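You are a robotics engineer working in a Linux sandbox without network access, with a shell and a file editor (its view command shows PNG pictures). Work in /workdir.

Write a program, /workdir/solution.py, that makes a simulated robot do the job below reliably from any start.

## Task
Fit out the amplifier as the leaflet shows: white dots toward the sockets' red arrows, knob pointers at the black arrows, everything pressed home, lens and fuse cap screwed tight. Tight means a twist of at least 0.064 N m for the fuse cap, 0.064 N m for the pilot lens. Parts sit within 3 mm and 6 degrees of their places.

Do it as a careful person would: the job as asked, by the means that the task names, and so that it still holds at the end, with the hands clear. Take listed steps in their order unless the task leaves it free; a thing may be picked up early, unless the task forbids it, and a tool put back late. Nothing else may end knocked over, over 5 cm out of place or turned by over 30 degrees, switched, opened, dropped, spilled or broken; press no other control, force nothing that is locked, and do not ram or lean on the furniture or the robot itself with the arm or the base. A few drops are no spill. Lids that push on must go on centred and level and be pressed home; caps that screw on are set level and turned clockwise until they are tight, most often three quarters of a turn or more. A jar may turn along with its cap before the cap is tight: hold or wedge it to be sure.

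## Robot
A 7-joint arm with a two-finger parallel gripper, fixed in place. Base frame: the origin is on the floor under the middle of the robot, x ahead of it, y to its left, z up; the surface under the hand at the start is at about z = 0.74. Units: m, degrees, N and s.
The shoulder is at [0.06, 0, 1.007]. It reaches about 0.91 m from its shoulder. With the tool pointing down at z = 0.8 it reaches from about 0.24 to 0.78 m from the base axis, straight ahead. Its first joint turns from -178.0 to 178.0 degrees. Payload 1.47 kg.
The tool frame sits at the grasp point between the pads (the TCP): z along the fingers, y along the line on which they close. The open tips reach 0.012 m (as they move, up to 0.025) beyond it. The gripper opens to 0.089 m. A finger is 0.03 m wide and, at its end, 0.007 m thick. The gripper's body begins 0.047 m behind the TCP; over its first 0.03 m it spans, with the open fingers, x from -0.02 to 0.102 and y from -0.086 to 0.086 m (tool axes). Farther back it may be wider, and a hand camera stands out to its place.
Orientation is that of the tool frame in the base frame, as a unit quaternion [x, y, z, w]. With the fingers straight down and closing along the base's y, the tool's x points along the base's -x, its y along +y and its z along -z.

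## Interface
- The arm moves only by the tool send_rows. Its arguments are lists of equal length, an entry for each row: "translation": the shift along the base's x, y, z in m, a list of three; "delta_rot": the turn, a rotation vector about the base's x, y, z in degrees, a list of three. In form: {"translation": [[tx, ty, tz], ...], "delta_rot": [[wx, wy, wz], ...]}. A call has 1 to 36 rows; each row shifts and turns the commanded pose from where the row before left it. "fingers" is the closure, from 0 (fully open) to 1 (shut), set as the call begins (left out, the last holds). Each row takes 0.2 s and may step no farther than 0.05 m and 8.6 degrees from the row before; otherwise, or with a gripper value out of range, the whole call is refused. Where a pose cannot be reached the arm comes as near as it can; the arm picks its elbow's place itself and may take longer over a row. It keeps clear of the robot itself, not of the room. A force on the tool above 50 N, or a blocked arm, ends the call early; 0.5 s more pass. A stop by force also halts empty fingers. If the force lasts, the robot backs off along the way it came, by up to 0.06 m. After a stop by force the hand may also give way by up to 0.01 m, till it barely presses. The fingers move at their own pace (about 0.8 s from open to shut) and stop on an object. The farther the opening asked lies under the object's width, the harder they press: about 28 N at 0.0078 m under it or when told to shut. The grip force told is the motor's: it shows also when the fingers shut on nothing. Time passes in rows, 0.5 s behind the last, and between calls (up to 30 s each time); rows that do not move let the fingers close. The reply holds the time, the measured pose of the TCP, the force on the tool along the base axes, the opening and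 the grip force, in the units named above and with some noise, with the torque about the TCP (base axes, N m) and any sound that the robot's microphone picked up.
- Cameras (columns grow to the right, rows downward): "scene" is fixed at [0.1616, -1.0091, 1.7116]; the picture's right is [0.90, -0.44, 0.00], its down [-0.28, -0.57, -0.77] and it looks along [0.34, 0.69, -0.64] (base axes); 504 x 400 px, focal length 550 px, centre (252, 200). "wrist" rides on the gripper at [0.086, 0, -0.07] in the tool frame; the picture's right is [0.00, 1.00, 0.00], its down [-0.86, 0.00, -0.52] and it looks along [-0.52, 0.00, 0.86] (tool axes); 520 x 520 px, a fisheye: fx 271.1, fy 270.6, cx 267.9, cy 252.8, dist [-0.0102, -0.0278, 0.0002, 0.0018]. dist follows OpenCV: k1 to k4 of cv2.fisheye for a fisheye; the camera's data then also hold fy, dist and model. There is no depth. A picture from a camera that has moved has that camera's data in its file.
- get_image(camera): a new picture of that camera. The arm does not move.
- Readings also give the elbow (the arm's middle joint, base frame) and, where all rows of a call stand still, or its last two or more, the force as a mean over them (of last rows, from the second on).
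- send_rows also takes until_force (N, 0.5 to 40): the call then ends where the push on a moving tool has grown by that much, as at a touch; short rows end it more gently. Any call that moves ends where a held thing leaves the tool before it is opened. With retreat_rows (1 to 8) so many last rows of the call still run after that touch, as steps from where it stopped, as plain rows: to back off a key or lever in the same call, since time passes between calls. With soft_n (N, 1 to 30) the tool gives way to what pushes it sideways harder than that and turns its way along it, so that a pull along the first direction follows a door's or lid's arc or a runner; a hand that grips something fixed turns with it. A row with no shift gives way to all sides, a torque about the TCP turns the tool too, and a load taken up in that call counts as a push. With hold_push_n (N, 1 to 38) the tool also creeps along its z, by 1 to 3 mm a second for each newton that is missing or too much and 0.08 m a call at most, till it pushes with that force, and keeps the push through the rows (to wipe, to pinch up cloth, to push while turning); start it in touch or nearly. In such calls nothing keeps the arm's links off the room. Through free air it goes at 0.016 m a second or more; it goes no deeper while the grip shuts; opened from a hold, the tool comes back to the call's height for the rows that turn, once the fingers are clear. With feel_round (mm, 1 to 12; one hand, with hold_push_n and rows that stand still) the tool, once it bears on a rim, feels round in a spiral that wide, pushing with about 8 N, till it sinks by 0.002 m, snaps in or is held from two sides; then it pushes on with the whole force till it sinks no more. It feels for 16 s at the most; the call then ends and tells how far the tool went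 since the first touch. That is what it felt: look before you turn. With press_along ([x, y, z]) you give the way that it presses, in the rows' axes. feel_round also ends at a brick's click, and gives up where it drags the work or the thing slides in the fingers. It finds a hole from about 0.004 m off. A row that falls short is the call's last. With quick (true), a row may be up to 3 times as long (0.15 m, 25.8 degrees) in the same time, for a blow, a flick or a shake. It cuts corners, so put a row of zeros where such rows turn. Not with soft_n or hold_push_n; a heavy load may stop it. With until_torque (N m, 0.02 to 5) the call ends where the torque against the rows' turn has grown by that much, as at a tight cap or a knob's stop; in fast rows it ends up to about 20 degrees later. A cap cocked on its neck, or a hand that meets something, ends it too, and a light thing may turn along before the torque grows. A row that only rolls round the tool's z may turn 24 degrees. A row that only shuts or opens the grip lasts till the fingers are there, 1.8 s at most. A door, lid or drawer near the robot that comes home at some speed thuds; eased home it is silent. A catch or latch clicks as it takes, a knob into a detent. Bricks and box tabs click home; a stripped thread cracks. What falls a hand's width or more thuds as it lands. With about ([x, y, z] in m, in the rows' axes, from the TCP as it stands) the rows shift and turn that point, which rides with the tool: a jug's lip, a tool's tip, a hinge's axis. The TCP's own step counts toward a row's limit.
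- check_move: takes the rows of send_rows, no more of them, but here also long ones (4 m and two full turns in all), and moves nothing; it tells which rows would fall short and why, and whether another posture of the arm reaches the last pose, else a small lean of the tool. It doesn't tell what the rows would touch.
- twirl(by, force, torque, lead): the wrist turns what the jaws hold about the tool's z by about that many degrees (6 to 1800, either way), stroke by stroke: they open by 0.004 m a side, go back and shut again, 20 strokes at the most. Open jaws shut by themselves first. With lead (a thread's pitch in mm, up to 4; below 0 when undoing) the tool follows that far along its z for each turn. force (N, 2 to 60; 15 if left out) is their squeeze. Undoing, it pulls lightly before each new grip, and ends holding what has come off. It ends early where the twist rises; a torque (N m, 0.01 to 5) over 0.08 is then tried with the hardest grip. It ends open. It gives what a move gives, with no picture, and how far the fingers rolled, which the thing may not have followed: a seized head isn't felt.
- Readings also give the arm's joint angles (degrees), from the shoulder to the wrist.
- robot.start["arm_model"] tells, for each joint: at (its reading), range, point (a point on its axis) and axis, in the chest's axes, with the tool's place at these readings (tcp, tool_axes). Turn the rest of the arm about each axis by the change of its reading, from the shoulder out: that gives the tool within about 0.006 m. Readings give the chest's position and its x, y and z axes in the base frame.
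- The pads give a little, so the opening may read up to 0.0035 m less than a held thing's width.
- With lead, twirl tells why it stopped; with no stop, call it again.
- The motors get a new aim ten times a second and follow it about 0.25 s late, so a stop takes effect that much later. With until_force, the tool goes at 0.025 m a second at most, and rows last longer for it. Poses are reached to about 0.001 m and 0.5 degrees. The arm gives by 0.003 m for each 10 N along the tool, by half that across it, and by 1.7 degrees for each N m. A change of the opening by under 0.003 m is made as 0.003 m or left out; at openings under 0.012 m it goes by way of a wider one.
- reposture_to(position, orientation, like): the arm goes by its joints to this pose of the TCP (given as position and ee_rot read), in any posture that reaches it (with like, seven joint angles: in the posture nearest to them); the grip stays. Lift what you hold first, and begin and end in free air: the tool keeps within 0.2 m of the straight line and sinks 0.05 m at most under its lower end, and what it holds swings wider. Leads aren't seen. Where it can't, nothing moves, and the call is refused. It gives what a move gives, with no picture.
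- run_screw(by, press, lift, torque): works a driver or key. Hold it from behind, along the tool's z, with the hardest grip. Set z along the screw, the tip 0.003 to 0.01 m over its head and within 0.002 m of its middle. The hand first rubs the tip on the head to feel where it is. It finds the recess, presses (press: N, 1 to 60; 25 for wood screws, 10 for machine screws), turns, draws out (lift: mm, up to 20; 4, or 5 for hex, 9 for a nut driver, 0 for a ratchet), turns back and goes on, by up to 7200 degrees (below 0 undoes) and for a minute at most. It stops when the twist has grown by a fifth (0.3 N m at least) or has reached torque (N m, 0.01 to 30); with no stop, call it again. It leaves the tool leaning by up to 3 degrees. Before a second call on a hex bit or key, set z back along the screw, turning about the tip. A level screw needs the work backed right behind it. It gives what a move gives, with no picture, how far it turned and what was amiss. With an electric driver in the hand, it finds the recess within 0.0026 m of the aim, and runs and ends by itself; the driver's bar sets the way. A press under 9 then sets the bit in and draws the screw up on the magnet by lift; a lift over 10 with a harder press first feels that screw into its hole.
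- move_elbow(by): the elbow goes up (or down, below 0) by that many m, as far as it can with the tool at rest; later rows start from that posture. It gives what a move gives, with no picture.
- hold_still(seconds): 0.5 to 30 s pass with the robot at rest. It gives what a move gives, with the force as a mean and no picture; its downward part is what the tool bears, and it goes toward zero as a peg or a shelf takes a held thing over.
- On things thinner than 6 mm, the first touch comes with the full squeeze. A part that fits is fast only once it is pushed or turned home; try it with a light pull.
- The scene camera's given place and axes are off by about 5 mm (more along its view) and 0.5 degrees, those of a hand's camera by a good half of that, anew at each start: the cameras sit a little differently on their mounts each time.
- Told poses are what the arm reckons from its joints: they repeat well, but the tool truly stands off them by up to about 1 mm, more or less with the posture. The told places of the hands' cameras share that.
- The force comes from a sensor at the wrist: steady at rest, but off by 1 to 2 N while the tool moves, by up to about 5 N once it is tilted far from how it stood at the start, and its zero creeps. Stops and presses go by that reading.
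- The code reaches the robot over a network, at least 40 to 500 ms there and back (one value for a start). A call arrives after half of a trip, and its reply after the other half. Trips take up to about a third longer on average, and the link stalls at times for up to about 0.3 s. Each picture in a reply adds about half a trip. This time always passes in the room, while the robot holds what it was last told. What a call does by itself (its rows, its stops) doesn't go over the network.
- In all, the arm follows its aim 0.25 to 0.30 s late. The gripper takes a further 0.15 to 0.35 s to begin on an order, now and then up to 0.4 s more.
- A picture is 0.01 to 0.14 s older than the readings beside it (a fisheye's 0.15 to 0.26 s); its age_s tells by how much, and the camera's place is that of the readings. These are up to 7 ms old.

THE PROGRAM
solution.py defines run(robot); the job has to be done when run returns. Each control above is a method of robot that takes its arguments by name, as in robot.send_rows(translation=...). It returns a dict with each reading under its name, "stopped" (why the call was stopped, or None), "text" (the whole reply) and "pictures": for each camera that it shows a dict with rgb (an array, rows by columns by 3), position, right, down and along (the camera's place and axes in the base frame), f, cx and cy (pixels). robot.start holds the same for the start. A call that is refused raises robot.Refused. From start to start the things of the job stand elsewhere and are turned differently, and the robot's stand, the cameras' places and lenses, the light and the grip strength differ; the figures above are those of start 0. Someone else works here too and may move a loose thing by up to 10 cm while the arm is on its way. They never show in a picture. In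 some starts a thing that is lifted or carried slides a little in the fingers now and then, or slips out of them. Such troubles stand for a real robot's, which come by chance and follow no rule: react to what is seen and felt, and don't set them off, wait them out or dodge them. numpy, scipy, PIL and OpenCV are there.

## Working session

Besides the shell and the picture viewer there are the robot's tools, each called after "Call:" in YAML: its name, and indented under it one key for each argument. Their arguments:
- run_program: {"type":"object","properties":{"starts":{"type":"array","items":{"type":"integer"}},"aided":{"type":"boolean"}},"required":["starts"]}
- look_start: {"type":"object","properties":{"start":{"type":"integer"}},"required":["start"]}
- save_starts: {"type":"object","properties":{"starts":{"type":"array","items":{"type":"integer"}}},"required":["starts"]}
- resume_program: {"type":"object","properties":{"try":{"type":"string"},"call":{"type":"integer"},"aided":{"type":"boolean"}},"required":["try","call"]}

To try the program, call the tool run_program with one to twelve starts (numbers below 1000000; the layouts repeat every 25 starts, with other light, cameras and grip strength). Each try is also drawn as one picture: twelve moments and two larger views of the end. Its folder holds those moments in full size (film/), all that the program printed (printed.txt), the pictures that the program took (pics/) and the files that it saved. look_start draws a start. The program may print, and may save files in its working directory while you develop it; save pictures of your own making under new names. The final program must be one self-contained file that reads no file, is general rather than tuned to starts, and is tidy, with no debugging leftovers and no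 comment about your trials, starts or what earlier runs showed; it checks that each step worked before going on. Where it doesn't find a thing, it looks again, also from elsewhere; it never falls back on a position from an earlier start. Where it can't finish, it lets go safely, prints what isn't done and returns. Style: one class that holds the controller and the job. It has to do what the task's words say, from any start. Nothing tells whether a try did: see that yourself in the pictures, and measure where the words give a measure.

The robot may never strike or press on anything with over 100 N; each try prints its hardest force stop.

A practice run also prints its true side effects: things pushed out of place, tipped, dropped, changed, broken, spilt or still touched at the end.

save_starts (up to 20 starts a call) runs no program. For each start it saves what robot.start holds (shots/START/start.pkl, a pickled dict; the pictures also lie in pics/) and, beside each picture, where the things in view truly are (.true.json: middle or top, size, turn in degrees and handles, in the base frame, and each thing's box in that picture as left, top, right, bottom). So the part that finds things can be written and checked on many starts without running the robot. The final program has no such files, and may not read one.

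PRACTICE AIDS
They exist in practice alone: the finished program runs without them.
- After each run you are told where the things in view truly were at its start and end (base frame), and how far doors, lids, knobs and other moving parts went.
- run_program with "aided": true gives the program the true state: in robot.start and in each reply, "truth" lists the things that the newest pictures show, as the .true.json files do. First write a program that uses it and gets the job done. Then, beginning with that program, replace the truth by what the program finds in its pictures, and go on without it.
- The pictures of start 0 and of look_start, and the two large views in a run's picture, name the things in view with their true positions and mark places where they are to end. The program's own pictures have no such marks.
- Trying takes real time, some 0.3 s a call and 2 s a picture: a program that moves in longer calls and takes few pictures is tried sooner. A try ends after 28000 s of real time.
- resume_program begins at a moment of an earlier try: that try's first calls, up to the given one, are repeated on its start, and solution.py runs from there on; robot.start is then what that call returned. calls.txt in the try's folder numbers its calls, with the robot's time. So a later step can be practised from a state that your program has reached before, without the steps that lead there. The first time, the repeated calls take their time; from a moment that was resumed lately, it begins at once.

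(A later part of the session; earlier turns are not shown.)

```bash
cd /workdir && cat src/00_head.py src/10_util.py src/20_kit.py src/22_parts.py
```

```text
"""Fits out the valve amplifier kit, step by step as its leaflet shows.

Lengths are in mm and angles in degrees; a pose is a 4 x 4 matrix in the robot's base frame.
The kit's own frame lies under the middle of the chassis, with x to its back and y to its left.
A part's own frame lies at its foot, with z along its axis.
"""
from types import SimpleNamespace

import cv2
import numpy as np
from scipy.optimize import least_squares
from scipy.spatial.transform import Rotation

X, Y, Z = np.eye(3)
STANDOFF = 50.0  # how far back the hand waits before it closes in on a part
WIDE_AIMS = ((-0.3, 0, 1), (0.1, 0, 1), (-0.25, 0.55, 1), (-0.25, -0.55, 1))
HOP = 3.0  # the forfeit for laying a part down and taking it anew


# ---------------------------------------------------------------------------------- geometry

def unit(v):
    v = np.asarray(v, float)
    return v / (np.linalg.norm(v, axis=-1, keepdims=True) + 1e-12)


def pose(p=(0, 0, 0), rot=np.eye(3)):
    p, rot = np.asarray(p, float), np.asarray(rot, float)
    out = np.zeros(np.broadcast_shapes(p.shape[:-1], rot.shape[:-2]) + (4, 4))
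    out[..., :3, :3], out[..., :3, 3], out[..., 3, 3] = rot, p, 1
    return out


def turn(axis, degrees=1.0):
    """The pose, or poses, of a turn about an axis through the origin."""
    vector = np.asarray(axis, float) * np.asarray(degrees, float)[..., None]
    rot = Rotation.from_rotvec(vector.reshape(-1, 3), degrees=True).as_matrix()
    return pose(rot=rot.reshape(vector.shape + (3,)))


def along(p, axis, side=X):
    """The pose at p with its z along the axis and its x as near to the side as can be."""
    z = unit(axis)
    y = unit(np.cross(z, np.asarray(side) + 1e-6 * np.array([1, 2, 3])))
    return pose(p, np.stack(np.broadcast_arrays(np.cross(y, z), y, z), -1))


def apply(frame, points):
    points = np.asarray(points, float)
    if points.ndim == 1:
        return frame[..., :3, :3] @ points + frame[..., :3, 3]
    return points @ np.swapaxes(frame[..., :3, :3], -1, -2) + frame[..., None, :3, 3]


def invert(frame):
    rot = np.swapaxes(frame[..., :3, :3], -1, -2)
    return pose(-(rot @ frame[..., :3, 3:])[..., 0], rot)


def heading(v):
    return np.degrees(np.arctan2(v[..., 1], v[..., 0]))


def level(degrees):
    a = np.radians(degrees)
    return np.stack([np.cos(a), np.sin(a), np.zeros_like(a)], -1)


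def lean(v):
    return np.degrees(np.arccos(np.clip(unit(v)[..., 2], -1, 1)))


def wrap(degrees):
    return (degrees + 180) % 360 - 180


def grid(*axes):
    return [a.ravel() for a in np.meshgrid(*[np.asarray(a, float) for a in axes], indexing="ij")]


def box(x0, x1, y0, y1, z0, z1):
    """A solid is a pose and its half sizes: three for a box, radius and half length for a cylinder."""
    return pose(((x0 + x1) / 2, (y0 + y1) / 2, (z0 + z1) / 2)), np.array([x1 - x0, y1 - y0, z1 - z0]) / 2


def cylinder(x, y, radius, z0, z1):
    return pose((x, y, (z0 + z1) / 2)), np.array([radius, (z1 - z0) / 2])


def placed(frame, solids):
    return [(frame @ at, half) for at, half in solids]


def distance(points, solids, limit=30.0):
    """Signed distance of points (..., 3) from the nearest solid, up to the limit."""
    flat = points.reshape(-1, 3).astype(np.float32)
    out = np.full(len(flat), limit, np.float32)
    low, high = flat.min(0), flat.max(0)
    for at, half in solids:
        reach = np.abs(at[:3, :3]) @ (half if len(half) == 3 else half[[0, 0, 1]]) + limit
        a, b = at[:3, 3] - reach, at[:3, 3] + reach
        if (a > high).any() or (b < low).any():
            continue
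        near = np.flatnonzero((flat[:, 2] < b[2]) & (flat[:, 0] > a[0]) & (flat[:, 0] < b[0])
                              & (flat[:, 1] > a[1]) & (flat[:, 1] < b[1]))
        local = ((flat[near] - at[:3, 3]) @ at[:3, :3]).T
        if len(half) == 2:
            local = np.stack([np.hypot(local[0], local[1]), local[2]])
        over = np.abs(local) - half[:, None]
        gap = np.sqrt((np.maximum(over, 0) ** 2).sum(0)) + np.minimum(over.max(0), 0)
        out[near] = np.minimum(out[near], gap)
    return out.reshape(points.shape[:-1])


def clearance(frames, balls, solids, limit=20.0):
    """The least gap between the solids and balls (x, y, z, radius) that ride on each of the frames."""
    gaps = distance(apply(frames, balls[:, :3]), solids, limit + balls[:, 3].max()) - balls[:, 3]
    return np.minimum(gaps.min(-1), limit)


# ---------------------------------------------------------------------------------- the arm

LINKS = np.array([[0, 0, 0], [0, 0, 293], [52.5, 0, 0], [-77.5, 0, 342.5], [0, 0, 0], [-76, 0, 97], [0, 0, 149.8]])
JOINT_LOW = np.array([-170, -110, -170, 29, -168, -90, -168])
JOINT_HIGH = np.array([170, 112, 170, 175, 168, 160, 168])
HALF_TURN = turn(Z, 180)


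def forward(shoulder, joints):
    """The tool's pose and the places of the seven joints."""
    frame, places = pose(shoulder), []
    for i, link in enumerate(LINKS):
        frame = frame @ turn(Y if i % 2 else Z, joints[..., i])
        places.append(frame[..., :3, 3])
        frame = frame @ pose(link)
    return frame @ HALF_TURN, np.stack(places, -2)


def arm_plane(shoulder, tools, roll):
    """For given angles of the last joint: the first, second and fourth joint and the wrist's axis."""
    c, s = np.cos(roll)[..., None], np.sin(roll)[..., None]
    x, y, z, p = (tools[..., :3, i] for i in range(4))
    wrist = p - shoulder - (LINKS[5, 2] + LINKS[6, 2]) * z - LINKS[5, 0] * (s * y - c * x)
    upper, fore = 1j * LINKS[2, 0] + LINKS[1, 2], 1j * LINKS[3, 0] + LINKS[3, 2]
    goal = 1j * np.hypot(wrist[..., 0], wrist[..., 1]) + wrist[..., 2]
    bend = (abs(goal) ** 2 - abs(upper) ** 2 - abs(fore) ** 2) / (2 * abs(upper) * abs(fore))
    elbow = np.arccos(np.clip(bend, -1, 1)) + np.angle(upper / fore)
    pitch = np.angle(goal / (upper + fore * np.exp(1j * elbow)))
    swing = np.arctan2(wrist[..., 1], wrist[..., 0])
    axis = -s * x - c * y
    ahead = axis[..., 0] * np.cos(swing) + axis[..., 1] * np.sin(swing)
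    return swing, pitch, elbow, axis, ahead * np.sin(pitch + elbow) + axis[..., 2] * np.cos(pitch + elbow)


def inverse(shoulder, tools):
    """All postures with the elbow up that reach the tool poses, and the pose that each belongs to."""
    rolls = np.radians(np.linspace(JOINT_LOW[6], JOINT_HIGH[6], 29))
    skew = arm_plane(shoulder, tools[:, None], rolls)[4]
    which, step = np.nonzero(skew[:, :-1] * skew[:, 1:] <= 0)
    tools, low, high, sign = tools[which], rolls[step], rolls[step + 1], np.sign(skew[which, step])
    for _ in range(12):
        roll = (low + high) / 2
        swing, pitch, elbow, axis, skew = arm_plane(shoulder, tools, roll)
        low, high = np.where(skew * sign > 0, roll, low), np.where(skew * sign > 0, high, roll)
    fore = (turn(Z, np.degrees(swing)) @ turn(Y, np.degrees(pitch + elbow)))[:, :3, :3]
    axis, z = np.einsum("nij,ni->nj", fore, axis), np.einsum("nij,ni->nj", fore, tools[:, :3, 2])
    twist = np.arctan2(-axis[:, 0], axis[:, 1])
    nod = np.arctan2(z[:, 0] * np.cos(twist) + z[:, 1] * np.sin(twist), z[:, 2])
    joints = np.degrees(np.stack([swing, pitch, 0 * swing, elbow, twist, nod, roll], -1))
    good = ((joints > JOINT_LOW) & (joints < JOINT_HIGH)).all(1) & (np.abs(joints[:, 5]) > 14)
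    return joints[good], which[good]


def arm_balls(places):
    """Centres and radii of balls that cover the arm from its elbow to its flange."""
    fore = [places[..., 3, :] + t * (places[..., 5, :] - places[..., 3, :]) for t in np.linspace(0, 1, 6)]
    wrist = [places[..., 5, :] + t * (places[..., 6, :] - places[..., 5, :]) for t in (0.3, 0.6)]
    return np.stack(fore + wrist, -2), np.array([85, 90, 85, 80, 80, 80, 75, 60])


def fingertips(opening):
    """How far the tips reach beyond the grasp point."""
    return np.sqrt(55 ** 2 - (opening / 2 - 9) ** 2) - 30.3


def hand_balls(opening):
    """Balls (x, y, z, radius) in the tool frame that cover the fingers, the gripper and the camera."""
    inner, tip = opening / 2, fingertips(opening)
    finger = [(x, inner + 3.5, tip - back, 3.5) for x in (-12, -4, 4, 12) for back in (3, 10, 16)]
    finger += [(x, inner + 5.5, tip - back, 5.5) for x in (-10, 0, 10) for back in (24, 33)]
    finger += [(x, inner + out, tip - back, 9) for x in (-8, 8) for out, back in ((10, 44), (18, 53), (26, 61))]
    finger += [(0, 36 + 0.75 * inner, tip - 78, 15), (0, 38 + 0.4 * inner, -88, 16)]
    body = [(0, y, z, r) for y in (-28, 0, 28) for z, r in ((-68, 23), (-95, 28))]
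    body += [(0, y, -122, 36) for y in (-12, 12)] + [(0, 0, -150, 43), (0, 0, -178, 56), (-38, 0, -103, 22)]
    body += [(92, 0, -82, 22), (68, 0, -105, 12), (52, 0, -120, 12)]
    return np.array(finger + [(x, -y, z, r) for x, y, z, r in finger] + body)


# ---------------------------------------------------------------------------------- pictures

def project(view, points):
    """Pixel columns and rows of points in a view."""
    local = (points - view.pose[:3, 3]) @ view.pose[:3, :3]
    x, y, z = local[..., 0], local[..., 1], local[..., 2]
    if view.dist is None:
        scale = 1 / np.maximum(z, 1e-3)
    else:
        r = np.hypot(x, y) + 1e-9
        t = np.minimum(np.arctan2(r, z), 1.6)
        k, t2 = view.dist, t * t
        scale = t * (1 + t2 * (k[0] + t2 * (k[1] + t2 * (k[2] + t2 * k[3])))) / r
    return np.stack([view.fx * x * scale + view.cx, view.fy * y * scale + view.cy], -1)


def sample(image, pixels):
    """An image's values at pixels (..., 2); zero outside of it."""
    count = pixels.size // 2
    flat = np.zeros((-(-count // 1024) * 1024, 2), np.float32)
    flat[:count] = pixels.reshape(-1, 2)
    values = cv2.remap(image, flat.reshape(-1, 1024, 2), None, cv2.INTER_LINEAR)
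    return values.reshape(len(flat), -1)[:count].reshape(pixels.shape[:-1] + image.shape[2:])


def plan_view(frame, half_x, half_y, step):
    """A raster of points in a frame's x-y plane, with rows along x and columns along y."""
    x, y = np.meshgrid(np.arange(-half_x, half_x + 1e-6, step), np.arange(-half_y, half_y + 1e-6, step), indexing="ij")
    return apply(frame, np.stack([x, y, 0 * x], -1))


def pixel_rays(view, step):
    """The directions in which every step-th pixel of a view looks."""
    rows, columns = np.mgrid[:view.rgb.shape[0]:step, :view.rgb.shape[1]:step] + (step - 1) / 2
    x, y = (columns - view.cx) / view.fx, (rows - view.cy) / view.fy
    r = np.hypot(x, y) + 1e-9
    t = np.arctan(r) if view.dist is None else r
    for _ in range(0 if view.dist is None else 5):
        t = r / (1 + np.polyval([*view.dist[::-1], 0], t * t))
    return np.stack([x / r * np.sin(t), y / r * np.sin(t), np.cos(t)], -1) @ view.pose[:3, :3].T


def cast(origin, rays, solids):
    """How far each ray goes till it meets a solid, and which one that is."""
    flat = rays.reshape(-1, 3).astype(np.float32)
    depth, which = np.full(len(flat), 5000, np.float32), np.full(len(flat), -1)
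    for index, (at, half) in enumerate(solids):
        offset, size = at[:3, 3] - origin, np.linalg.norm(half)
        span = np.linalg.norm(offset)
        near = np.flatnonzero(flat @ offset >= (np.sqrt(span ** 2 - size ** 2) if span > size else -span))
        o, d = -offset @ at[:3, :3], flat[near] @ at[:3, :3] + 1e-9
        faces = 3 if len(half) == 3 else 1
        walls = [(side * half[-faces:] - o[-faces:]) / d[:, -faces:] for side in (-1, 1)]
        enter, leave = np.minimum(*walls).max(1), np.maximum(*walls).min(1)
        if len(half) == 2:
            a, b = (d[:, :2] ** 2).sum(1), d[:, :2] @ o[:2]
            root = np.sqrt(np.maximum(b * b - a * (o[:2] @ o[:2] - half[0] ** 2), 0))
            enter, leave = np.maximum(enter, (-b - root) / a), np.minimum(leave, (root - b) / a)
        hit = (enter < leave) & (enter > 0) & (enter < depth[near])
        depth[near[hit]], which[near[hit]] = enter[hit], index
    return depth.reshape(rays.shape[:-1]), which.reshape(rays.shape[:-1])


# ---------------------------------------------------------------------------------- the kit

TABLE, BOARD, PLATE, SOCKET_TOP = 740.0, 748.0, 804.0, 818.6
PANEL = (-90.05, -44.2, -153.0, 153.0)
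SOCKETS = [(62, -32), (62, 32), (-8, 125), (-8, 62), (-8, -46), (-8, -100)]
BUSHES = [(-8, -11), (-8, -135)]
SHAFTS = [(-64, 120), (-64, 65), (-64, 10)]
LAMP, HOLDER = (-64, -50), (-64, -118)
RINGS = [(60, 225), (60, 300), (135, 225), (-10, -225), (60, -225), (135, -225)]
POSTS = [(13, -305), (137, -305)]
GUARD_STAND = pose((75, -305, BOARD))
FUSE_STAND = (-75, -210)

GROUND = [box(-1500, 1500, -1500, 1500, 600, TABLE), box(-110, 190, -350, 350, 700, BOARD)]
HOLDERS = ([cylinder(x, y, 14.5, BOARD, 762) for x, y in RINGS] + [cylinder(x, y, 7.5, BOARD, 774) for x, y in POSTS]
           + [cylinder(*FUSE_STAND, 7.5, BOARD, 760)])
CHASSIS = [box(-95, 95, -160, 160, BOARD, PLATE),
           box(50, 76, 75, 147, PLATE, 871), box(50, 76, -147, -75, PLATE, 871),
           box(37, 89, 83, 139, PLATE, 863), box(37, 89, -139, -83, PLATE, 863)]
FITTINGS = ([cylinder(x, y, 17.3, PLATE, SOCKET_TOP) for x, y in SOCKETS]
            + [cylinder(x, y, 7.5, PLATE, 817) for x, y in BUSHES] + [cylinder(x, y, 3.2, PLATE, 821) for x, y in SHAFTS]
            + [cylinder(*LAMP, 6.5, PLATE, 819), cylinder(*HOLDER, 6.5, PLATE, 824)])
LEAFLET = [(pose((321, -267, 867)) @ turn(Y, 35.8), np.array([10, 229, 165])), box(300, 412, -496, -38, TABLE, 850)]
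SHIRT = [cylinder(320, 130, 92, TABLE, 812), cylinder(245, 160, 44, TABLE, 775), cylinder(320, 55, 46, TABLE, 790)]
SURROUNDINGS = LEAFLET + SHIRT + [box(-115, 85, 518, 950, TABLE, 1005), box(110, 360, 570, 950, TABLE, 830)]
LABEL = box(-108, -93, 238, 344, BOARD, BOARD + 0.3)
LEADS = box(105, 420, 392, 640, TABLE, TABLE + 4)
TABLE_TOP = (-365, 425, -605, 900)


# Colours as seen against a neutral table: mean and spread of log brightness, log red/green and log blue/green.
COLOURS = {
    "table": [(0.00, 0.00, 0.00, 0.08, 0.014, 0.016), (-0.25, 0.005, -0.015, 0.20, 0.018, 0.022)],
    "board": [(-0.58, 0.18, -0.15, 0.13, 0.02, 0.025), (-0.95, 0.19, -0.16, 0.27, 0.028, 0.038)],
    "plate": [(-0.66, -0.10, 0.12, 0.30, 0.03, 0.03), (-1.45, 0.04, -0.02, 0.25, 0.06, 0.06)],
    "gold": [(0.07, 0.06, -0.15, 0.20, 0.025, 0.04), (0.25, 0.01, -0.07, 0.10, 0.025, 0.06)],
    "white": [(0.12, 0.01, 0.01, 0.14, 0.02, 0.025), (-0.40, 0.04, -0.02, 0.35, 0.035, 0.04)],
    "red": [(-0.90, 1.20, 0.01, 0.22, 0.25, 0.06), (-0.50, 0.72, 0.02, 0.22, 0.24, 0.05)],
    "wine": [(-1.67, 1.30, 0.12, 0.30, 0.35, 0.08), (-1.40, 0.35, 0.03, 0.45, 0.20, 0.07)],
    "rust": [(-1.00, 0.49, -0.37, 0.27, 0.07, 0.08), (-0.67, 0.34, -0.18, 0.23, 0.07, 0.07)],
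    "blue": [(-0.82, -0.34, 0.36, 0.55, 0.14, 0.09), (-0.93, -0.59, 0.51, 0.35, 0.10, 0.06)],
    "black": [(-1.10, 0.02, 0.015, 0.33, 0.028, 0.032), (-1.50, 0.08, -0.045, 0.33, 0.045, 0.05)],
    "grey": [(-0.68, 0.01, 0.02, 0.30, 0.025, 0.03), (-1.08, 0.08, -0.05, 0.27, 0.045, 0.045)],
    "metal": [(0.00, 0.00, 0.03, 0.28, 0.02, 0.028), (-0.48, 0.05, -0.02, 0.20, 0.045, 0.045)],
    "chrome": [(-0.22, 0.01, 0.01, 0.28, 0.03, 0.03), (-0.80, 0.15, -0.09, 0.28, 0.06, 0.08)],
    "cream": [(0.12, 0.04, -0.07, 0.10, 0.015, 0.025), (-0.20, 0.06, -0.10, 0.22, 0.022, 0.03)],
}
MATERIALS = ["red", "rust", "blue", "wine", "black", "grey", "metal", "chrome", "cream", "white", "any"]


def round_kind(name, count, key, bands, outline):
    """A part that is round about its axis.

    A band (z0, r0, z1, r1, material) is a strip of its coloured surface, listed from the foot's middle outward
    and up; the outline's corners (z, r) give its silhouette and, as cylinders, the room that it takes.
    """
    height, radius = outline[-1][0], max(r for _, r in outline)
    pitch, spots, edges = max(radius / 3.6, 2), [], []
    for z0, r0, z1, r1, material in bands:
        length = np.hypot(z1 - z0, r1 - r0)
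        rows = max(1, round(length / pitch))
        for t in (np.arange(rows) + 0.5) / rows:
            z, r = z0 + t * (z1 - z0), r0 + t * (r1 - r0)
            count_round = 2 * max(2, round(np.pi * r / pitch))
            for out in level((np.arange(count_round) + 0.5) * 360 / count_round):
                normal = ((z1 - z0) * out - (r1 - r0) * Z) / length
                if out[0] > 0 or r0 != r1:
                    area = 2 * np.pi * r * length / rows / count_round
                    spots.append((*(r * out + z * Z), *normal, area, MATERIALS.index(material)))
    for (z0, r0), (z1, r1) in zip(outline, outline[1:]):
        length = np.hypot(z1 - z0, r1 - r0)
        if z1 - z0 > 0.9 * length > 0 and r0 > 0.7 * radius:
            rows = max(1, round(length / 6))
            edges += [(0, side * (r0 + t * (r1 - r0)), z0 + t * (z1 - z0), 0, side * (r1 - r0) / length, 1,
                       1, 0, 0, 1, 0, 0, length / rows) for t in (np.arange(rows) + 0.5) / rows for side in (-1, 1)]
    for z0, r0, z1, r1, _ in bands:
        if r0 == r1 > 0.7 * radius:
            edges += [(*(r0 * out + z * Z), *np.cross(Z, out), *out, 0, 0, end, np.pi * r0 / 8)
                      for z, end in ((z0, -1), (z1, 1)) for out in level(np.arange(11.0, 360, 22.5))]
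    solids = [cylinder(0, 0, max(r0, r1), z0, z1) for (z0, r0), (z1, r1) in zip(outline, outline[1:]) if z1 > z0]
    stations = [(z0 + t * (z1 - z0), r0 + t * (r1 - r0)) for (z0, r0), (z1, r1) in zip(outline, outline[1:])
                if z1 > z0 for t in np.linspace(0, 1, 2 + int((z1 - z0) / 14))]
    skin = np.array([r * out + z * Z for z, r in stations for out in level(np.arange(0.0, 360, 45))])
    return SimpleNamespace(name=name, count=count, key=key, round=True, least=0.3 if name in ("shield", "knob") else 0.4, dot=19 if name == "capacitor" else 22,
                           keyed=outline[0][1] < radius / 2, height=height, radius=radius, outline=outline,
                           spots=np.array(spots), edges=np.array(edges), solids=solids, skin=skin)


def valve_kind(name, count, colour, base, glass, anode):
    (shoulder, radius), (top, crown) = glass[-2:]
    bands = [(4, 9, base[0] - 1, 9, "any"), (base[0], 10, base[0], 15.3, colour), (base[0], 15.3, base[1], 15.3, colour),
             (anode[0], 6, anode[1], 6, "grey"), (shoulder, radius - 1, top - 2, crown + 1, "grey"), (top - 2, crown + 1, top, 0, "grey")]
    return round_kind(name, count, colour, bands, [(0, 4), (3, 4), (3, 10), (base[0], 10), (base[0], 15.3), (base[1], 15.3)] + glass)


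def collar(kind, bands):
    """The well coloured bands round a valve's white dot, as a kind of their own."""
    kind.collar = round_kind(kind.name, 0, kind.key, bands, [(z, r) for z0, r, z1, _, _ in bands for z in (z0, z1)])


def guard_kind():
    def rod(a, b, width, material="black"):
        length = np.linalg.norm(np.subtract(b, a))
        rows = round(length / 9)
        return [(*(a + t * np.subtract(b, a)), 0, 0, 0, width * length / rows, MATERIALS.index(material))
                for t in (np.arange(rows) + 0.5) / rows]

    spots, edges = [], []
    for side in (-1, 1):
        for dx, dy in ((2.6, 0), (-2.6, 0), (0, 2.6), (0, -2.6)):
            spots += rod((62 * side + dx, dy, 0), (62 * side + dx, dy, 99), 4)
        spots += rod((-52, 21 * side, 52), (52, 21 * side, 52), 4) + rod((-67, 21 * side, 100), (67, 21 * side, 100), 4)
        for x in range(-50, 51, 10):
            spots += rod((x, 21 * side, 54), (x, 21 * side, 99), 1.5)
        edges += [(x, 22 * side, 101, 1, 0, 0, 0, 0, 1, 0, side, 0, 8) for x in range(-64, 65, 8)]
        edges += [(68 * side, y, 101, 0, 1, 0, 0, 0, 1, side, 0, 0, 6) for y in range(-18, 19, 6)]
    spots += [(x, y, 101, 0, 0, 1, 100, MATERIALS.index("grey")) for x in range(-63, 64, 9) for y in (-17, -6, 6, 17)]
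    solids = [cylinder(x, 0, 4, 0, 99) for x in (-62, 62)] + [box(-68, 68, -22, 22, 98, 101), box(-52, 52, -22, 22, 50, 99)]
    skin = [(x, 0, z) for x in (-62, 62) for z in range(0, 99, 11)] + [
        (x, y, z) for y in (-22, 22) for z, end in ((50, 52), (67, 52), (84, 52), (101, 68)) for x in np.linspace(-end, end, 9)]
    return SimpleNamespace(name="guard", count=1, key="black", round=False, least=0.4, keyed=False, height=101, radius=70,
                           spots=np.array(spots), edges=np.array(edges), solids=solids, skin=np.array(skin, float))


GUARD = guard_kind()
RECTIFIER = valve_kind("rectifier", 1, "rust", (12, 32), [(32, 15), (50, 18.5), (82, 18.5), (88, 17.5), (99, 8)], (40, 81))
PREAMP = valve_kind("preamp valve", 2, "red", (13, 33.5), [(33.5, 14), (60, 14), (70, 7)], (41, 52))
POWER = valve_kind("power valve", 2, "black", (13, 33.5), [(33.5, 14.8), (80, 14.6), (90, 7)], (41, 73))
CAPACITOR = round_kind("capacitor", 1, "blue", [
    (4, 9, 12, 9, "any"), (13, 10, 13, 15.3, "black"), (13, 15.3, 24.5, 15.3, "black"), (24.5, 16.4, 80, 16.4, "blue"),
    (80, 16.4, 80, 13, "blue"), (80, 13, 80, 0, "metal")],
    [(0, 4), (3, 4), (3, 10), (13, 10), (13, 15.3), (24.5, 15.3), (24.5, 16.4), (80, 16.4)])
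SHIELD = round_kind("shield", 2, "metal", [
    (0, 0, 0, 18, "grey"), (0, 19.5, 77, 19.5, "metal"), (78, 19, 78, 5, "metal"), (78, 4, 78, 0, "black")], [(0, 19.5), (78, 19.5)])
KNOB = round_kind("knob", 3, "cream", [
    (0, 0, 0, 11.6, "cream"), (0, 11.6, 17, 11.6, "cream"), (17, 11.6, 17, 0, "cream")], [(0, 11.6), (17, 11.6)])
CAP = round_kind("fuse cap", 1, "black", [
    (0, 0, 0, 10.4, "black"), (0, 10.4, 23, 10.4, "black"), (24, 10.4, 24, 5.5, "black"), (24, 5, 24, 0, "white")],
    [(0, 10.4), (24, 10.4)])
LENS = round_kind("lens", 1, "red", [
    (0, 0, 0, 7, "wine"), (0, 7.5, 0, 10.4, "metal"), (0, 10.4, 12, 10.4, "chrome"), (12, 10.4, 12, 8.6, "metal"),
    (12, 8.6, 17, 6, "red"), (17, 6, 19, 0, "red")], [(0, 10.4), (12, 10.4), (12, 8.6), (17, 6), (19, 2)])
FUSE = round_kind("fuse", 1, "metal", [
    (0, 3, 6, 3, "chrome"), (6, 2.8, 26, 2.8, "any"), (26, 3, 32, 3, "chrome"), (32, 3, 32, 0, "metal")], [(0, 3), (32, 3)])
collar(RECTIFIER, [(13, 15.3, 31, 15.3, "rust")])
collar(PREAMP, [(14, 15.3, 32.5, 15.3, "red")])
collar(POWER, [(14, 15.3, 32.5, 15.3, "black")])
collar(CAPACITOR, [(14, 15.3, 24.5, 15.3, "black"), (24.5, 16.4, 50, 16.4, "blue")])
KINDS = [GUARD, CAPACITOR, PREAMP, RECTIFIER, SHIELD, KNOB, POWER, CAP, LENS, FUSE]



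def middle(kind, at):
    return apply(at, kind.height / 2 * Z)
```

```bash
cd /workdir && cat src/24_holds.py src/30_control.py
```

```text
def find_holds(kind, width, frame, marks, enough, anchors, pitches):
    """Tool poses in a part's frame that close the fingers along a frame's y, their widths and their forfeits.

    The marks in that frame's x-z plane are where the pads can bear; so many of them are enough for a firm hold.
    """
    anchor, pitch, flip, pad = grid(range(len(anchors)), pitches, (0, 180), range(4))
    corner = np.where(np.sin(np.radians(2 * pitch + 1)) * (90 - flip) > 0, 1, -1)
    side, depth = np.array([(0, 8), (0, 14), (7, 7), (10, 5)])[pad.astype(int)].T
    tip = fingertips(width)
    tools = (pose(np.array(anchors)[anchor.astype(int)]) @ turn(Y, 180 + pitch) @ turn(Z, flip)
             @ pose(np.stack([-corner * side, 0 * side, depth - tip], -1)))
    x, _, z = np.moveaxis(apply(invert(tools), marks), -1, 0)
    bearing = np.clip(np.min([15 - np.abs(x), tip - 1 - z, z - tip + 36], 0) / 4, 0, 1)
    firm = bearing.sum(1) / enough
    tools = frame @ tools
    lever = np.linalg.norm(apply(tools, (0, 0, tip - 10)) - 0.55 * kind.height * Z, axis=1)
    forfeits = (4 * np.maximum(1 - firm, 0) + lever / 70 + side / 25
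                + 2 * np.maximum(-clearance(tools, hand_balls(width), kind.solids) - 0.8, 0))
    keep = (firm > 0.55) & (clearance(tools, hand_balls(kind.opening), kind.solids) > 1) & ((side == 0) | (pitch % 90 > 0))
    return tools[keep], np.full(keep.sum(), width), forfeits[keep]


def resting(kind, turns):
    """The poses in which a part, turned so, rests on a floor with its middle over the origin."""
    poses = turns @ pose(-kind.height / 2 * Z)
    return pose(-apply(poses, kind.skin)[..., 2].min(-1)[..., None] * Z) @ poses


def set_handling(kind, width, barrel, anchors, tilt):
    """Adds to a round kind the ways to hold it by its barrel and the poses in which it lies."""
    marks = np.arange(*barrel, 1.0)[:, None] * Z
    kind.opening = width + (8 if width > 10 else 12)
    kind.holds, kind.widths, kind.forfeits = find_holds(
        kind, width, np.eye(4), marks, min(19, 0.65 * len(marks)), np.outer(anchors, Z), np.arange(0, 181, 15))
    kind.rolls = turn(Z, np.arange(0, 360, 15))
    kind.rests = resting(kind, turn(Z, np.arange(0, 360, 30)) @ turn(Y, -tilt))


def set_guard_handling(kind):
    """The guard is held across its barred sides, or between its top and its lower rails."""
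    kind.opening = 60
    x, z = grid(np.arange(-50, 51, 5), np.arange(52, 101, 4))
    sides = find_holds(kind, 44, np.eye(4), np.stack([x, 0 * x, z], -1), 20,
                       [(x, 0, z) for x in (-40, -20, 0, 20, 40) for z in (76, 88)], np.arange(-120, 121, 15))
    x, z = grid(np.arange(-51, 52), (-21, 21))
    rails = find_holds(kind, 51, pose((0, 0, 75.5)) @ turn(X, 90), np.stack([x, 0 * x, z], -1), 19,
                       [(x, 0, z) for x in (-30, -15, 0, 15, 30) for z in (-18, 18)], np.arange(0, 360, 15))
    kind.holds, kind.widths, kind.forfeits = (np.concatenate(pair) for pair in zip(sides, rails))
    kind.rolls = turn(Z, np.array([0, 180]))
    kind.rests = resting(kind, (turn(Z, np.arange(0, 360, 30))[:, None] @ np.array([turn(X, 90), turn(Y, 90)])).reshape(-1, 4, 4))


set_handling(RECTIFIER, 37, (50, 85), (62, 72), 86)
set_handling(CAPACITOR, 32.8, (25, 80), (38, 52, 66), 90)
set_handling(PREAMP, 28, (34, 61), (40, 50), 93)
set_handling(POWER, 29.6, (14, 81), (30, 52, 68), 91)
set_handling(SHIELD, 39, (0, 78), (20, 42, 64), 90)
set_handling(KNOB, 23.2, (0, 17), (10.5, 13), 90)
set_handling(CAP, 20.8, (0, 24), (12, 17), 90)
set_handling(LENS, 20.8, (0, 12), (6, 9.8), 90)
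set_handling(FUSE, 6, (0, 32), (27,), 90)
set_guard_handling(GUARD)

class RuntimeError(Exception):
    """A step didn't go as planned."""


class AmplifierJob:
    """The controller and the job."""

    def __init__(self, robot):
        self.robot = robot
        self.reading = robot.start
        self.shoulder = 1000 * np.array(robot.start["chest position"]) + [60, 0, 0]
        self.aim = self.tool()
        self.opening = 1000 * robot.start["grip_width"]
        self.mount = invert(self.tool()) @ self.camera_pose(robot.start["pictures"]["wrist"])
        self.eye = np.eye(4)
        self.bench = self.amp = None
        self.parts = [SimpleNamespace(kind=kind, at=None, fitted=False) for kind in KINDS for _ in range(kind.count)]
        self.bare = np.zeros((0, 3))
        self.least_gap = 0.8
        self.white = np.full(3, 180.0)
        self.held = self.in_hand = self.held_width = None
        self.load = np.zeros((0, 4))

    # ------------------------------------------------------------------------------ readings and moves

    def tool(self):
        return pose(1000 * np.array(self.reading["position"]), Rotation.from_quat(self.reading["ee_rot"]).as_matrix())

    def joints(self):
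        return np.array(self.reading["joint angles"], float)

    def width(self):
        return 1000 * self.reading["grip_width"]

    def rest(self, seconds=0.5):
        self.reading = self.robot.hold_still(seconds=seconds)
        return np.array(self.reading["force"])

    def move(self, goal, step=20.0, still=0, **options):
        """Goes straight to the goal; tells whether the call was stopped on the way."""
        shift = (goal - self.aim)[:3, 3]
        rotation = Rotation.from_matrix(goal[:3, :3] @ self.aim[:3, :3].T).as_rotvec(degrees=True)
        count = int(np.clip(np.ceil(max(np.linalg.norm(shift) / step, np.linalg.norm(rotation) / 6)), 1, 36 - still))
        shares = np.minimum(np.arange(1, count + still + 1) / count, 1)
        return self.follow(pose(self.aim[:3, 3] + np.outer(shares, shift), turn(rotation, shares)[:, :3, :3] @ self.aim[:3, :3]), **options)

    def follow(self, path, **options):
        """Goes through a list of poses, one to a row; tells whether the call was stopped on the way."""
        before = np.concatenate([self.aim[None], path[:-1]])
        turns = Rotation.from_matrix(path[:, :3, :3] @ np.swapaxes(before[:, :3, :3], 1, 2)).as_rotvec(degrees=True)
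        self.reading = self.robot.send_rows(translation=((path - before)[:, :3, 3] / 1000).tolist(), delta_rot=turns.tolist(), **options)
        stopped = bool(self.reading["stopped"])
        self.aim = self.tool() if stopped or "hold_push_n" in options else path[-1]
        return stopped

    def shift(self, by, **options):
        return self.move(pose(by) @ self.aim, **options)

    def grip(self, opening):
        opening = float(np.clip(opening, 0, 89))
        self.move(self.aim, fingers=1 - opening / 89)
        self.opening = max(opening, min(self.width(), 89))

    # ------------------------------------------------------------------------------ planning

    def part_solids(self, without=None):
        return [solid for part in self.parts if part.at is not None and part is not without
                for solid in placed(part.at, part.kind.solids)]

    def solids(self, without=None):
        """Everything that the arm could hit."""
        fixed = placed(self.bench, GROUND + HOLDERS + SURROUNDINGS) + placed(self.amp, CHASSIS + FITTINGS)
        return fixed + self.part_solids(without)

    def arm_gap(self, joints, solids, limit=20.0):
        centres, radii = arm_balls(forward(self.shoulder, joints)[1])
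        return np.minimum((distance(centres, solids, limit + radii.max()) - radii).min(-1), limit)

    def postures(self, tools, solids):
        """For each tool pose the handiest posture that keeps the arm clear, and how unhandy it is."""
        joints, which = inverse(self.shoulder, tools)
        best, effort = np.zeros((len(tools), 7)), np.full(len(tools), np.inf)
        if len(joints):
            slack = np.minimum(joints - JOINT_LOW, JOINT_HIGH - joints)
            cost = (np.abs(joints - self.joints()).max(1) / 300 + np.abs(joints[:, 4]) / 150
                    + np.maximum(1 - slack / 15, 0).sum(1) + np.maximum(1 - np.abs(joints[:, 5]) / 35, 0) * 2)
            cost[self.arm_gap(joints, solids) < 3] = np.inf
            order = np.argsort(-cost)
            best[which[order]], effort[which[order]] = joints[order], cost[order]
        return best, effort

    def path_gap(self, start, end, solids):
        steps = np.linspace(start, end, int(np.abs(end - start).max() / 1.5) + 3)
        balls = np.vstack([hand_balls(self.opening), self.load])
        return np.minimum(clearance(forward(self.shoulder, steps)[0], balls, solids), self.arm_gap(steps, solids))

    def route(self, goal, solids):
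        """Postures that lead to the goal clear of the solids, low ones before high ones."""
        start, best = self.joints(), (-np.inf, None)
        needed = min(12.0, *(self.path_gap(end, end, solids)[0] - 0.5 for end in (start, goal)))
        rise = np.eye(7)[1]
        for first, last in sorted(zip(*grid(*[(0, 5, 10, 16, 24, 36)] * 2)), key=lambda p: max(p) + 0.3 * sum(p)):
            stops = [start - first * rise] * bool(first) + [goal - last * rise] * bool(last) + [goal]
            gaps = np.concatenate([self.path_gap(a, b, solids) for a, b in zip([start] + stops, stops)])
            wanted = np.minimum(12.0, needed + np.minimum(np.arange(len(gaps)), np.arange(len(gaps))[::-1]))
            margin = (gaps - wanted).min()
            if margin >= 0:
                return stops
            if margin > best[0] and gaps.min() > min(needed, 2.0):
                best = margin, stops
        if best[1] is None:
            raise RuntimeError("no clear way for the arm")
        return best[1]

    def swing(self, goal, depth=0):
        """One move by the joints, in halves where it would stray from the straight line."""
        start = self.joints()
        path = forward(self.shoulder, np.linspace(start, goal, 15))[0]
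        points = path[:, :3, 3]
        direct = (np.linalg.norm(points - np.linspace(points[0], points[-1], 15), axis=1).max() < 120
                  and points[:, 2].min() > points[[0, -1], 2].min() - 30)
        if direct or depth > 2:
            try:
                self.reading = self.robot.reposture_to(
                    position=(points[-1] / 1000).tolist(), like=goal.tolist(),
                    orientation=Rotation.from_matrix(path[-1, :3, :3]).as_quat().tolist())
            except self.robot.Refused as refusal:
                if depth > 2:
                    raise RuntimeError(f"the arm refused a move: {refusal}")
            else:
                self.aim = self.tool() if self.reading["stopped"] else path[-1]
                if self.reading["stopped"]:
                    raise RuntimeError(f"a move was stopped: {self.reading['stopped']}")
                return
        self.swing((start + goal) / 2, depth + 1)
        self.swing(goal, depth + 1)

    def travel(self, goal, solids):
        for stop in self.route(goal, solids):
            self.swing(stop)
```

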